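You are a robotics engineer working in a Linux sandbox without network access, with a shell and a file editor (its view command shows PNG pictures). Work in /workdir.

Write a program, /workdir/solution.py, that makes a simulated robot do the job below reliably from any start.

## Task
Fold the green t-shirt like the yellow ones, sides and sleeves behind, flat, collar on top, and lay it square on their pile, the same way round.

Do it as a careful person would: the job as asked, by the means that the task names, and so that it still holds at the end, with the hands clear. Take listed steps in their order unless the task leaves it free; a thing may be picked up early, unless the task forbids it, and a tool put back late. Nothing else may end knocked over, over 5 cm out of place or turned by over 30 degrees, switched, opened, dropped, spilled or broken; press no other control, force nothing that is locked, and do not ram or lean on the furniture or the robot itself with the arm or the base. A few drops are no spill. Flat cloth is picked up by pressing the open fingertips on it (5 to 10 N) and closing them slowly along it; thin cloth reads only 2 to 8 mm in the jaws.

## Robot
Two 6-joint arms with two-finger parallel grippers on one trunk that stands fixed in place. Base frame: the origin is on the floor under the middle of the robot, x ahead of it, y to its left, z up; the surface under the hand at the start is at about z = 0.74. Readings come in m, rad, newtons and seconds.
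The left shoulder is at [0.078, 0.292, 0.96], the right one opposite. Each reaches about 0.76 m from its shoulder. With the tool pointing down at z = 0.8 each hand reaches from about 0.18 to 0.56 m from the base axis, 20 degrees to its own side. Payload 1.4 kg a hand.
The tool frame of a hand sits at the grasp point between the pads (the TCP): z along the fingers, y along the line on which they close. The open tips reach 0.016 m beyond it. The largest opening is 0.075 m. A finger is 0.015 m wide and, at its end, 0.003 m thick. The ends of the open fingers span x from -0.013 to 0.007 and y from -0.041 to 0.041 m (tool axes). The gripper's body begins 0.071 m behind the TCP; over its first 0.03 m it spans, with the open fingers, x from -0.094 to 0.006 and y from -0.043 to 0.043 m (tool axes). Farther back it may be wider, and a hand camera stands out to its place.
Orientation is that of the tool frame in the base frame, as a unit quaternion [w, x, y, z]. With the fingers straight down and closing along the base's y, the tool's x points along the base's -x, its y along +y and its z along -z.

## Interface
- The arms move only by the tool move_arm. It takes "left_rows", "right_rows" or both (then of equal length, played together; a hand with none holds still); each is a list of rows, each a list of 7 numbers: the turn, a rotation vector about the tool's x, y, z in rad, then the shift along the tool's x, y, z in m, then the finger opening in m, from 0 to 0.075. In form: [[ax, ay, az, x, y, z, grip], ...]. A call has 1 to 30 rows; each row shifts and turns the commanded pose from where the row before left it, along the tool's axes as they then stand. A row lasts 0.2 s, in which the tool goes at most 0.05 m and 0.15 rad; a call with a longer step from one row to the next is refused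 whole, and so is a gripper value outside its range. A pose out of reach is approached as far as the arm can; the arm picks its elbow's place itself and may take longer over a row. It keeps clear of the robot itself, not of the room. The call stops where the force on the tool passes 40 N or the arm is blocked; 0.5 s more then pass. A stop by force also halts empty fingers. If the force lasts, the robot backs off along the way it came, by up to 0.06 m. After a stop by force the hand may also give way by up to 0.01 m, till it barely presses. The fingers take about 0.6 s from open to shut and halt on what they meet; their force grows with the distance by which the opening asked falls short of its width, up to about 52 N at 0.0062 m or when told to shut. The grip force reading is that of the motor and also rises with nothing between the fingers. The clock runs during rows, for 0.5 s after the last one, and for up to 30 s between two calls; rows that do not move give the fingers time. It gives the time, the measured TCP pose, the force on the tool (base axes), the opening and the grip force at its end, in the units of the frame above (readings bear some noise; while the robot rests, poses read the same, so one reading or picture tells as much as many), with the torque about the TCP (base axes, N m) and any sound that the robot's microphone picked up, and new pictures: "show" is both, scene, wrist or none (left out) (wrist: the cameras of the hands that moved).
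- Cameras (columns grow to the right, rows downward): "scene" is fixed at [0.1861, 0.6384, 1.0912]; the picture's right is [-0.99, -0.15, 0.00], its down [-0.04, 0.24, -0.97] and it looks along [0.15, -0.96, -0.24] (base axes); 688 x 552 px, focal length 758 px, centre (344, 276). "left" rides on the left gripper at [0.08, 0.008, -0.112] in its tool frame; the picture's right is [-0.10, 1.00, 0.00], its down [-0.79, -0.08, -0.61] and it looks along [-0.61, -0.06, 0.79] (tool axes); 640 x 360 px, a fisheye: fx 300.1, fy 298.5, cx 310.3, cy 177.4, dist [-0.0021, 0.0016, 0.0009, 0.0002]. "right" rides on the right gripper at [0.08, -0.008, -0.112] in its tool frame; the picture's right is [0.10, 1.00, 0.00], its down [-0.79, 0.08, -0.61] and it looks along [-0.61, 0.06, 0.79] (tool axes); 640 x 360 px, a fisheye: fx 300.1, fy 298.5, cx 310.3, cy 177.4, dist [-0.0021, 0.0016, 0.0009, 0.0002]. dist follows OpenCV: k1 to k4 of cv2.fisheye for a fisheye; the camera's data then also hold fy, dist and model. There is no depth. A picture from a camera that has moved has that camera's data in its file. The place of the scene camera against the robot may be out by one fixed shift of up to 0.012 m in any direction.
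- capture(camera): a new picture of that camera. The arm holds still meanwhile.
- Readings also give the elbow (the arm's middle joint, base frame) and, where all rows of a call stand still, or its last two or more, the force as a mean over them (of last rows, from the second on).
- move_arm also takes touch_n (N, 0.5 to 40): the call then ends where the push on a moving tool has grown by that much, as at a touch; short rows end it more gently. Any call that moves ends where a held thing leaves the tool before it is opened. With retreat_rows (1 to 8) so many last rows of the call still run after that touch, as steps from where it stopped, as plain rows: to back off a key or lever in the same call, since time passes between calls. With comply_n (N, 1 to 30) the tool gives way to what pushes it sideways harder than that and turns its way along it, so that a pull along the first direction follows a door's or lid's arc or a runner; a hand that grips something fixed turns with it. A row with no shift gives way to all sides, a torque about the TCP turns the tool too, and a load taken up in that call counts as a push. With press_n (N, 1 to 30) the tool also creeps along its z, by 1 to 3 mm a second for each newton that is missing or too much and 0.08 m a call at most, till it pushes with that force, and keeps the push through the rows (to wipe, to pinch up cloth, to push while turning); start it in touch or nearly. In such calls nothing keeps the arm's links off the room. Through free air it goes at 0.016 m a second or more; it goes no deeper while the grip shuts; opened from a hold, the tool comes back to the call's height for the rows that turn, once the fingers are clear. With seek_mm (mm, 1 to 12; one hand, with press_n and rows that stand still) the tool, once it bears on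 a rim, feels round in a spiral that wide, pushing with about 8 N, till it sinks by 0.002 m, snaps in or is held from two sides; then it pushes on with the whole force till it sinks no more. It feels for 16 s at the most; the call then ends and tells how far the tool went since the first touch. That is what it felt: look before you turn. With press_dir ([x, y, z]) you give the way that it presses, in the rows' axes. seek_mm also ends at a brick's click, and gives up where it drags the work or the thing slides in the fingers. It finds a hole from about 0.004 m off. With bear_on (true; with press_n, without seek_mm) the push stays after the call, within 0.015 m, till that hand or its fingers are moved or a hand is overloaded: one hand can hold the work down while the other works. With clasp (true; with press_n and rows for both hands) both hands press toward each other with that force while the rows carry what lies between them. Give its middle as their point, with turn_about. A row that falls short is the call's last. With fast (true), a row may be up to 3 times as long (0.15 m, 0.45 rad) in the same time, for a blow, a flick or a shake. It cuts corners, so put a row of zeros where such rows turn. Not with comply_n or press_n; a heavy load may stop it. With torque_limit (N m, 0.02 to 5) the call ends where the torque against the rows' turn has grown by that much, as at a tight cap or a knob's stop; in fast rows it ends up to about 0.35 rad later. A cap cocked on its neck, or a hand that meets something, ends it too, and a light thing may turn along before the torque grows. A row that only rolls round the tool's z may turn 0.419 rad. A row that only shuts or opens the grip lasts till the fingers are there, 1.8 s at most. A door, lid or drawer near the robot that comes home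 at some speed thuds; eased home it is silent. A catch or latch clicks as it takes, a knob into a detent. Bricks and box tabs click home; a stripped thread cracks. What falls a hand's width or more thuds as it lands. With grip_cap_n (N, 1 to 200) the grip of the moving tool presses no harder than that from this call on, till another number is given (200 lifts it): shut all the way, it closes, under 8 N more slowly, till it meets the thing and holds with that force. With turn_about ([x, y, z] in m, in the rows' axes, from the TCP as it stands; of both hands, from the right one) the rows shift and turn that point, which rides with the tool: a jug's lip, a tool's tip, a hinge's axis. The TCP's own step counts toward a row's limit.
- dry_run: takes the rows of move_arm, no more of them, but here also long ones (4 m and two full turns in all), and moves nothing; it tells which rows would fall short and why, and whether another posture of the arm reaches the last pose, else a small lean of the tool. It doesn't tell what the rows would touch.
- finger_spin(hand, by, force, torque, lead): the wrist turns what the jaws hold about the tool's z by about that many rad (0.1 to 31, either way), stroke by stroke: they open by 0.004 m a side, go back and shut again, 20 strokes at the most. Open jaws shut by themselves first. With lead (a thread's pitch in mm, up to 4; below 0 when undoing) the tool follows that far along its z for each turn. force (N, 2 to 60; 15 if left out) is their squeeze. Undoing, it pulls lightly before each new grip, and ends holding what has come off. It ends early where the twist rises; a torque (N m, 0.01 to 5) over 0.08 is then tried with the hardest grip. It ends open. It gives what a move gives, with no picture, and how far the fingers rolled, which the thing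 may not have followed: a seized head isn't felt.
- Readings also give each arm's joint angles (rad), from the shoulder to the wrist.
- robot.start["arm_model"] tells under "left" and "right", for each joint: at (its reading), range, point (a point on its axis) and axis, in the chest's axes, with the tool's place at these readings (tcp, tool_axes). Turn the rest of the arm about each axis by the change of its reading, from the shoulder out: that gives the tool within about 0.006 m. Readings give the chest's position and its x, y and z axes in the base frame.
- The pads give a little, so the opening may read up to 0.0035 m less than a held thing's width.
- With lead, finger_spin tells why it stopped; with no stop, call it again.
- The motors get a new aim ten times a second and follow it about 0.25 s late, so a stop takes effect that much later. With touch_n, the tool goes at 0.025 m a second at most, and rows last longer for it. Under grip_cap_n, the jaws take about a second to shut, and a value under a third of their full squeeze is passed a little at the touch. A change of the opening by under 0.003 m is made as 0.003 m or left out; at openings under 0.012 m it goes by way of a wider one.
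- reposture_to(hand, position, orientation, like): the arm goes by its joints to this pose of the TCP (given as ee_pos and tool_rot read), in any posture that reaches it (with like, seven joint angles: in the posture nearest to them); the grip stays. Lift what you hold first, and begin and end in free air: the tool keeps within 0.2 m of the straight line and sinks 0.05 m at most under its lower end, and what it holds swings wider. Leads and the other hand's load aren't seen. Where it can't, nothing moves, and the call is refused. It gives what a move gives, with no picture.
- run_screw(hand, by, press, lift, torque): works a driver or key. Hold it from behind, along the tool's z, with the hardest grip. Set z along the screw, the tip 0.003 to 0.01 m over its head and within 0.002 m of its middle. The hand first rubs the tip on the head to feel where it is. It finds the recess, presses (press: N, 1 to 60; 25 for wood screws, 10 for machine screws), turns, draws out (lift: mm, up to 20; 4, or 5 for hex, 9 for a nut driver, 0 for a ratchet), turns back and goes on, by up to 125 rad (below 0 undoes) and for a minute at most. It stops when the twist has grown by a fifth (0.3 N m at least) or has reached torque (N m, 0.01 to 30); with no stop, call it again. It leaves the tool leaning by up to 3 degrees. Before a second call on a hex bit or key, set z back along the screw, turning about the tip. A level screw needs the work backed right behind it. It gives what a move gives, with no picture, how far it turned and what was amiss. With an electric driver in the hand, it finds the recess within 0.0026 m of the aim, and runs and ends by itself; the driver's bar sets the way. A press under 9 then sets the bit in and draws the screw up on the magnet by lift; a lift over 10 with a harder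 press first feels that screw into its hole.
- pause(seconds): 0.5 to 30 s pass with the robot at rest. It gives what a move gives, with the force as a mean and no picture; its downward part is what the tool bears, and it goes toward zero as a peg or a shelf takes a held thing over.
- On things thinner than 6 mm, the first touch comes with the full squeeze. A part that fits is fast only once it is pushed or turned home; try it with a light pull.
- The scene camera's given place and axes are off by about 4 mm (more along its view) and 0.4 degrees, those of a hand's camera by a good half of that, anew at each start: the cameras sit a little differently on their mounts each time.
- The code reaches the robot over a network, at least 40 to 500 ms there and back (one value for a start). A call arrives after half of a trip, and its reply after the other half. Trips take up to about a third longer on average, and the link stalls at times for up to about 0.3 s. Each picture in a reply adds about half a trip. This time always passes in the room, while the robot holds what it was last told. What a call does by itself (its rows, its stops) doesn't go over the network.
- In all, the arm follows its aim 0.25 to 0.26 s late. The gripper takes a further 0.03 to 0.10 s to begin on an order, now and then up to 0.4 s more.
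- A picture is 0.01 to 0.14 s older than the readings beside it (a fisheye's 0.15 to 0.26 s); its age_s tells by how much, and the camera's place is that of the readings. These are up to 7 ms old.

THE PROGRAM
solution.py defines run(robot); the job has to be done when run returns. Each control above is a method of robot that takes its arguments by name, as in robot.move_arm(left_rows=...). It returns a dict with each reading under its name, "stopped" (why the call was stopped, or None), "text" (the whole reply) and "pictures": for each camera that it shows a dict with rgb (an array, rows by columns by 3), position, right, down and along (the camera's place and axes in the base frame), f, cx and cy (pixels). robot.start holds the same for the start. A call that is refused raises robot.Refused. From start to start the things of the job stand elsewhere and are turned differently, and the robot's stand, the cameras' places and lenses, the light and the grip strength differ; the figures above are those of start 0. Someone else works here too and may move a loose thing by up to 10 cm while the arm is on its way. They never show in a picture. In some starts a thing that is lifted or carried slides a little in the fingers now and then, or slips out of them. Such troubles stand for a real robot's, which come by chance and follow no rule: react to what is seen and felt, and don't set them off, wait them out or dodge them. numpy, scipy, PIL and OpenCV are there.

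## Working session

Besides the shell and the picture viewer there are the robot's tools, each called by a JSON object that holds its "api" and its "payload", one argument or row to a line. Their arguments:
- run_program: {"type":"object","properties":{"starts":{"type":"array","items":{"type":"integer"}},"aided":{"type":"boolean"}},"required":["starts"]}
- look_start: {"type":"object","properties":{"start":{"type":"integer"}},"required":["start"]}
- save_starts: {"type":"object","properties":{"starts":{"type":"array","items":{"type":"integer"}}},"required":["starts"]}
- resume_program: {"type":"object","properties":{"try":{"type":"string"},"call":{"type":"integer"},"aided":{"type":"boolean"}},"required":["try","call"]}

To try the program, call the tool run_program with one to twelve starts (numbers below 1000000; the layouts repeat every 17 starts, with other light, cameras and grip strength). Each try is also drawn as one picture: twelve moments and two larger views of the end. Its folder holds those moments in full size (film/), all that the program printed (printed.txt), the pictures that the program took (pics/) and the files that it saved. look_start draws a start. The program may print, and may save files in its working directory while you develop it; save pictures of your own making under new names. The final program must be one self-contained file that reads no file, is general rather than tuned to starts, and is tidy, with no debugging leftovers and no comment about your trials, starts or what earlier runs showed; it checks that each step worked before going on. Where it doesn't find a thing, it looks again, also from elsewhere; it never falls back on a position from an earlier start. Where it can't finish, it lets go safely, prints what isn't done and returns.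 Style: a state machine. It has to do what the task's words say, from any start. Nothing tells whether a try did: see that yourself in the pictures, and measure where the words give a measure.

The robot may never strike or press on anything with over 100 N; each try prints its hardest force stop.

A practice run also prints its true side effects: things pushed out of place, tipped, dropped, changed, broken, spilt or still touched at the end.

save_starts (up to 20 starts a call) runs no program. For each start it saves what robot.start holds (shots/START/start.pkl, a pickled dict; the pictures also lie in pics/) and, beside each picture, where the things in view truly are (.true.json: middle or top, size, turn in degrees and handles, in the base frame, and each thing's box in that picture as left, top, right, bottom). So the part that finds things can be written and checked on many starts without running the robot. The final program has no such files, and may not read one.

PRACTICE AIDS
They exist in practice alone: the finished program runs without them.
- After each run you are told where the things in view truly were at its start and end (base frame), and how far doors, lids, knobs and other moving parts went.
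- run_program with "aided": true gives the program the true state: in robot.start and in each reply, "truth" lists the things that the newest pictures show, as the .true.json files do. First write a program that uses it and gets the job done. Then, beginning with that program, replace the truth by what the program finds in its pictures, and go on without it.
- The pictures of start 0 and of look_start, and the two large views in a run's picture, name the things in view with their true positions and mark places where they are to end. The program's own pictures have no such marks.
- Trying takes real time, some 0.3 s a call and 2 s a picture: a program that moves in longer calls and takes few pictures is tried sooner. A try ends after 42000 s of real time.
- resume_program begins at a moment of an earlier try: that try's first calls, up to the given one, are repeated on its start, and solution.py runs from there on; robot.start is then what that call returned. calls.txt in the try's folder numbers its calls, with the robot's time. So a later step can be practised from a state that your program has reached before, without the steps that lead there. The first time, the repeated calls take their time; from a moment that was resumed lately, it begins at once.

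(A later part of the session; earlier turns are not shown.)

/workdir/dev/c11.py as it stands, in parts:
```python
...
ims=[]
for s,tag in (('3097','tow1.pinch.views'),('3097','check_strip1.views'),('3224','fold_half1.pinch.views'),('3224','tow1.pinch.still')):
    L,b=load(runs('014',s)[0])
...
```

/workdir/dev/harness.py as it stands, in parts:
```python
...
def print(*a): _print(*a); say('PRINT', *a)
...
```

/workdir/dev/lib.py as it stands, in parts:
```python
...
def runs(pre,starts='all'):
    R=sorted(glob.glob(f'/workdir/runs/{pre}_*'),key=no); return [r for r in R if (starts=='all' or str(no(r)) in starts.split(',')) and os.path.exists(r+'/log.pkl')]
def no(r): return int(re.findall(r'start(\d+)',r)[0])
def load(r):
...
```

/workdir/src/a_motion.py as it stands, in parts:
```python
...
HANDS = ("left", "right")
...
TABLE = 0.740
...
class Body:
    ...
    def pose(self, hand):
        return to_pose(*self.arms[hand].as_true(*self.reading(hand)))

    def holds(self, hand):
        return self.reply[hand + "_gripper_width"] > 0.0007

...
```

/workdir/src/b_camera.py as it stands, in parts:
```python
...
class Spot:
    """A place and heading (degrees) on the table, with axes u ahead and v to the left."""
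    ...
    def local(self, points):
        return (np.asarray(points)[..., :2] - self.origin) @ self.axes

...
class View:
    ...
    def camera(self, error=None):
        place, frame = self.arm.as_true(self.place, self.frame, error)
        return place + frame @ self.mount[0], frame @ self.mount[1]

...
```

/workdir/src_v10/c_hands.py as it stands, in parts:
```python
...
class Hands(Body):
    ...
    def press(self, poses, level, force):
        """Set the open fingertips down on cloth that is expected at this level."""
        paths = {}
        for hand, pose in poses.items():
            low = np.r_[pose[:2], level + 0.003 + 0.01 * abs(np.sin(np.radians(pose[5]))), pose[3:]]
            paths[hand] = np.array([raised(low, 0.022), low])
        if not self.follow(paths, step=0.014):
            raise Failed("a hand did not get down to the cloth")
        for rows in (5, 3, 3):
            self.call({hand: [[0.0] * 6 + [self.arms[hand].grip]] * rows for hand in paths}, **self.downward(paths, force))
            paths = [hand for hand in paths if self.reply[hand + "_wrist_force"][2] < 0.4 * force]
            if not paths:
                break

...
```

View /workdir/dev/v1.png

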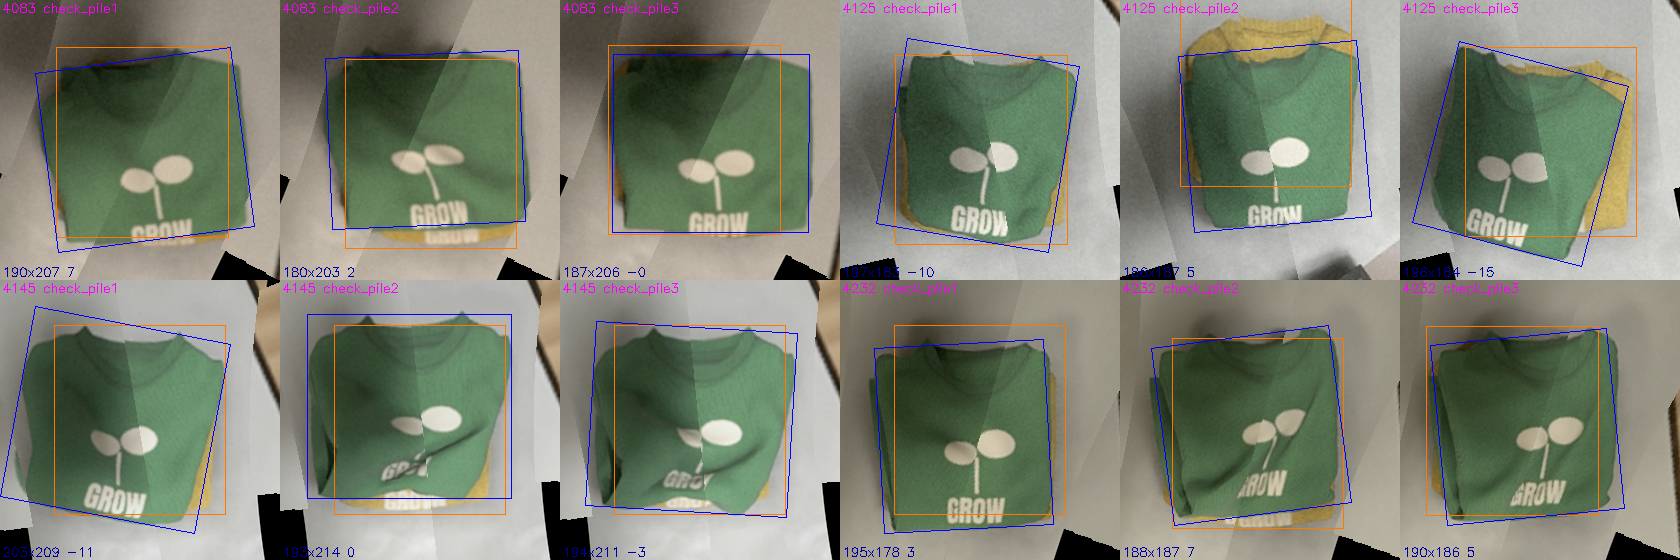

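View /workdir/runs/016_start4268/film.png

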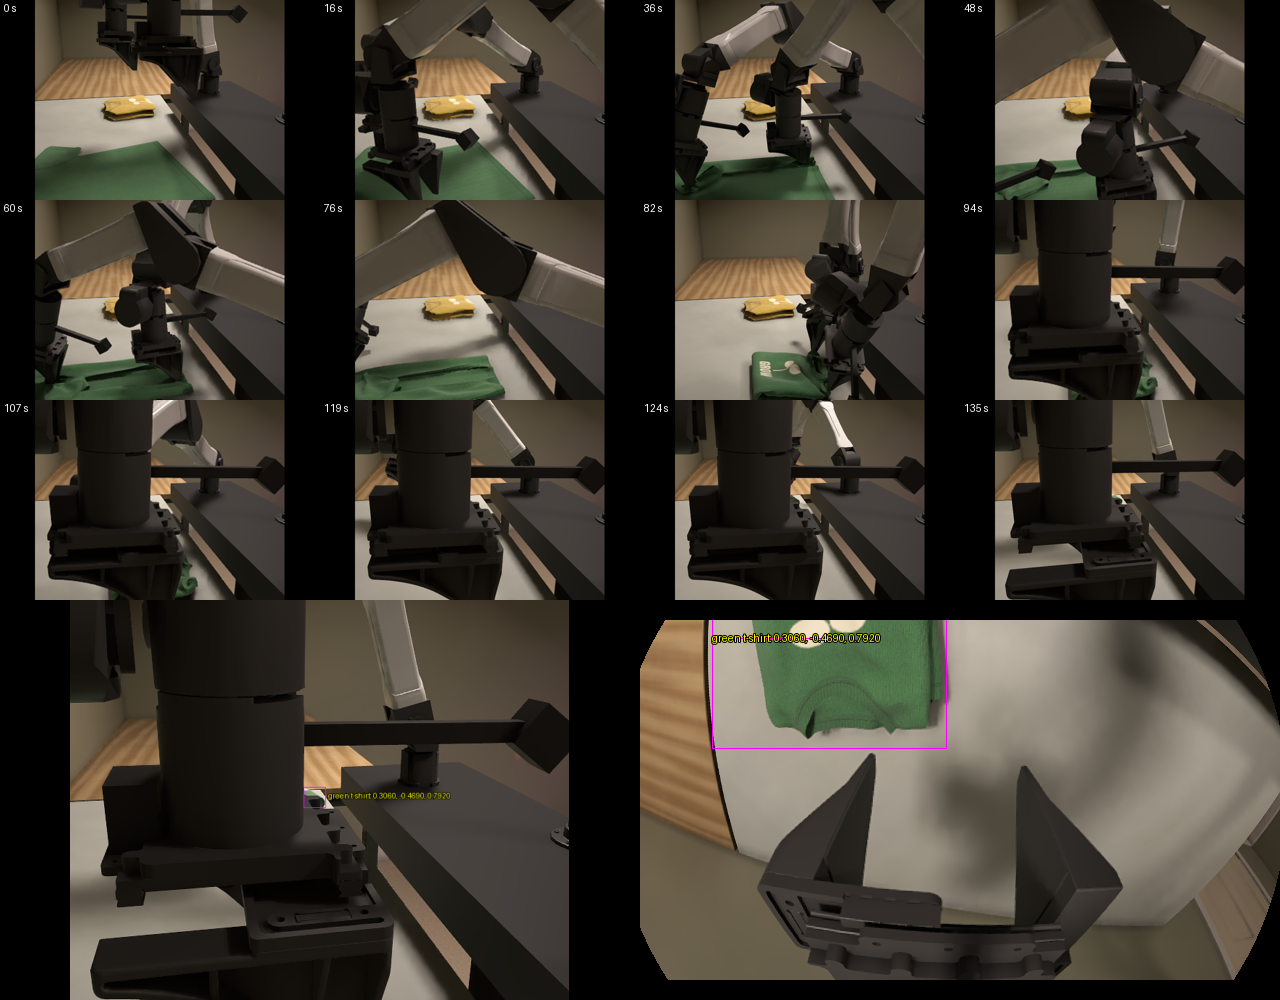

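```bash
cd /workdir/dev
OMP_NUM_THREADS=1 python - <<'E'
from lib import *
mm=lambda a:str((np.asarray(a)*1000).round().astype(int).tolist()).replace(' ','').ljust(13)
for r in runs('016','4125,4232,4245,4268,4158,4083'):
    L,b=load(r); print(no(r)); S=None
    for d in L:
        if re.match('fold_half1',d['tag']) and 'hover' not in d['tag']:
            b.reply=d; S=S or Spot(*d['job']['neck'])
            print('  ',d['tag'][11:].ljust(14),*[mm(np.r_[S.local(p),p[2]-TABLE])+mm(p[3:]/1000)+mm(np.array(d[h+'_wrist_force'])/1000)+'%.1f |'%(d[h+'_gripper_width']*1000) for h in HANDS for p in [b.pose(h)]])
E
python tags.py 6 200 016 4125,4232,4245,4268,4158,4083 fold_half1.pinch.press/left/120,20,520,280 fold_half1.pinch.still/left/120,20,520,280 fold_half1.pinch.press/right/120,20,520,280 fold_half1.pinch.still/right/120,20,520,280 fold_half1.carry/left/120,20,520,280 fold_half1.carry/right/120,20,520,280
```

```text
4083
   pinch.views    [367,77,40]  [-65,1,31]   [-4,2,0]     33.6 | [358,-74,48] [62,-1,34]   [-5,-1,0]    34.3 |
   pinch.press    [365,70,10]  [-65,0,32]   [-2,1,2]     33.6 | [363,-67,19] [61,0,35]    [0,0,2]      34.3 |
   pinch.press    [368,65,6]   [-65,0,33]   [-1,1,8]     33.6 | [366,-64,10] [62,0,37]    [-4,-2,6]    34.3 |
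   pinch.still    [367,62,7]   [-65,-1,34]  [-5,3,7]     1.9 | [366,-61,11] [62,0,38]    [-5,-2,6]    2.6 |
   carry          [187,71,133] [-79,6,33]   [3,-1,0]     1.7 | [183,-68,144][79,-6,34]   [2,2,1]      2.4 |
   carry          [63,75,63]   [-90,12,32]  [2,0,-1]     1.7 | [57,-71,74]  [90,-11,34]  [1,1,-1]     2.4 |
   carry          [12,75,16]   [-95,15,32]  [0,1,2]      1.7 | [4,-72,28]   [95,-15,34]  [0,0,1]      2.4 |
   release.still  [15,74,17]   [-94,16,33]  [-1,1,0]     23.5 | [8,-70,29]   [95,-15,34]  [0,-2,1]     23.5 |
   release        [-14,78,60]  [-98,5,30]   [0,-1,-1]    23.5 | [-19,-81,71] [97,-11,37]  [0,0,-1]     23.5 |
4125
   pinch.views    [374,74,34]  [-72,1,32]   [2,0,1]      32.1 | [361,-75,49] [69,0,35]    [-3,-1,0]    31.9 |
   pinch.press    [365,69,9]   [-72,0,33]   [0,1,4]      32.1 | [353,-68,16] [69,0,36]    [0,0,1]      31.9 |
   pinch.press    [366,66,7]   [-72,0,34]   [-4,2,8]     32.1 | [356,-62,7]  [69,0,37]    [-3,-1,8]    32.1 |
   pinch.still    [366,61,7]   [-72,-1,35]  [-4,1,6]     2.7 | [357,-59,7]  [69,1,38]    [1,-1,7]     2.1 |
   carry          [187,73,136] [-85,6,29]   [1,0,0]      2.3 | [174,-63,146][82,-6,32]   [2,-1,0]     1.9 |
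   carry          [66,78,66]   [-93,12,30]  [1,-2,-1]    2.3 | [49,-63,77]  [91,-10,32]  [1,1,-1]     1.9 |
   carry          [14,80,17]   [-97,14,31]  [0,0,3]      2.3 | [-4,-61,32]  [95,-13,33]  [0,-1,2]     1.9 |
   release.still  [18,78,19]   [-96,15,31]  [-1,1,1]     24.4 | [-1,-58,34]  [94,-14,34]  [0,-1,1]     23.9 |
   release        [-13,85,63]  [-104,7,28]  [1,1,-1]     24.4 | [-34,-67,77] [103,-8,35]  [1,1,0]      23.9 |
4158
   pinch.views    [377,68,41]  [-60,1,29]   [1,0,2]      30.0 | [372,-73,38] [62,-1,34]   [-4,-1,1]    29.7 |
   pinch.press    [377,66,11]  [-60,0,28]   [1,0,2]      30.0 | [372,-68,8]  [62,-1,34]   [-1,-1,4]    29.7 |
   pinch.press    [377,65,7]   [-60,0,29]   [-6,3,7]     30.0 | [375,-65,7]  [62,-1,35]   [-4,-3,9]    29.7 |
   pinch.still    [378,63,7]   [-60,0,29]   [-2,2,8]     2.5 | [378,-60,7]  [62,0,36]    [-6,-2,5]    2.5 |
   carry          [196,69,138] [-76,7,32]   [1,-1,0]     2.5 | [189,-63,133][76,-5,34]   [2,2,0]      2.5 |
   carry          [68,71,70]   [-88,12,34]  [2,-2,-1]    2.5 | [61,-63,65]  [86,-11,34]  [1,2,0]      2.2 |
   carry          [16,71,24]   [-93,16,35]  [0,-1,3]     2.5 | [11,-60,20]  [90,-14,35]  [0,1,2]      2.2 |
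   release.still  [18,71,24]   [-93,17,35]  [-2,1,1]     24.5 | [12,-60,20]  [90,-15,35]  [-1,-1,0]    24.3 |
   release        [-13,76,67]  [-101,8,31]  [0,0,-1]     24.5 | [-21,-66,63] [100,-5,31]  [0,0,-1]     24.3 |
4232
   pinch.views    [369,71,47]  [-70,1,35]   [-4,1,1]     31.9 | [369,-83,29] [72,1,29]    [-1,-1,0]    31.9 |
   pinch.press    [366,65,17]  [-70,0,36]   [0,1,0]      31.9 | [354,-69,6]  [73,2,31]    [2,0,9]      32.1 |
   pinch.press    [370,60,9]   [-70,0,38]   [-3,2,8]     31.9 | [355,-68,6]  [73,2,31]    [-3,-2,7]    32.1 |
   pinch.still    [370,57,10]  [-70,0,38]   [0,1,9]      2.7 | [359,-65,5]  [73,1,32]    [-4,-1,4]    4.3 |
   carry          [190,69,144] [-83,7,32]   [2,-1,0]     2.7 | [183,-69,133][85,-6,29]   [2,1,0]      4.3 |
   carry          [66,72,74]   [-91,12,33]  [2,-1,-1]    2.4 | [65,-70,64]  [93,-11,30]  [2,2,-1]     4.3 |
   carry          [12,70,30]   [-95,15,34]  [1,0,2]      2.4 | [16,-70,18]  [97,-14,31]  [-1,1,2]     4.3 |
   release.still  [17,70,31]   [-94,16,34]  [-1,0,-1]    23.5 | [19,-68,19]  [96,-15,31]  [-1,0,1]     24.3 |
   release        [-13,74,71]  [-101,10,32] [0,1,0]      23.5 | [-16,-80,66] [107,-7,33]  [1,0,-2]     24.3 |
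4245
   pinch.views    [370,69,43]  [-61,2,29]   [0,0,0]      33.4 | [355,-85,38] [67,-1,28]   [-4,-2,1]    33.8 |
   pinch.press    [379,65,14]  [-61,2,30]   [0,0,0]      33.4 | [351,-72,10] [66,0,30]    [-4,-2,4]    33.8 |
   pinch.press    [380,61,8]   [-61,1,31]   [-6,2,8]     33.4 | [351,-71,8]  [66,0,30]    [-1,-2,9]    33.8 |
   pinch.still    [381,58,8]   [-61,1,32]   [-5,1,8]     2.7 | [353,-68,7]  [66,0,31]    [1,0,9]      1.9 |
   carry          [202,69,164] [-75,8,30]   [2,-1,0]     2.7 | [178,-73,156][82,-4,32]   [3,2,0]      1.9 |
   carry          [83,74,82]   [-86,14,29]  [1,0,0]      2.7 | [55,-72,74]  [92,-6,33]   [0,1,0]      1.9 |
   carry          [30,74,26]   [-92,18,29]  [1,0,2]      2.7 | [3,-71,19]   [98,-8,34]   [1,0,2]      1.9 |
   release.still  [35,70,28]   [-91,19,30]  [0,0,0]      24.3 | [7,-68,20]   [97,-9,35]   [0,0,1]      23.9 |
   release        [5,70,68]    [-97,12,28]  [0,1,0]      24.3 | [-25,-75,66] [102,-3,32]  [0,1,-1]     23.9 |
4268
   pinch.views    [366,76,39]  [-71,0,32]   [-4,1,1]     32.0 | [363,-74,42] [69,0,38]    [-2,-1,1]    32.4 |
   pinch.press    [363,69,10]  [-71,0,33]   [-3,1,2]     32.0 | [358,-63,20] [69,0,39]    [-1,0,2]     32.4 |
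   pinch.press    [365,64,7]   [-71,0,35]   [3,1,8]      32.0 | [361,-58,10] [69,0,41]    [-1,-1,5]    32.4 |
   pinch.still    [366,60,8]   [-71,0,36]   [2,1,8]      4.3 | [362,-54,11] [69,1,42]    [-4,-1,4]    3.5 |
   carry          [185,70,158] [-84,5,32]   [2,-2,0]     4.3 | [178,-62,165][84,-7,33]   [2,2,0]      3.5 |
   carry          [62,71,75]   [-92,11,32]  [2,-1,0]     4.3 | [55,-66,82]  [93,-14,32]  [2,2,-1]     3.5 |
   carry          [11,72,21]   [-95,13,33]  [0,0,2]      4.3 | [1,-64,26]   [96,-17,32]  [1,1,3]      3.5 |
   release.still  [15,71,21]   [-95,14,33]  [0,0,1]      24.2 | [4,-65,27]   [96,-18,32]  [0,0,0]      24.6 |
   release        [-16,78,62]  [-102,7,30]  [0,0,-1]     24.2 | [-27,-70,67] [104,-7,32]  [1,0,-2]     24.6 |
(1842, 1200)
```

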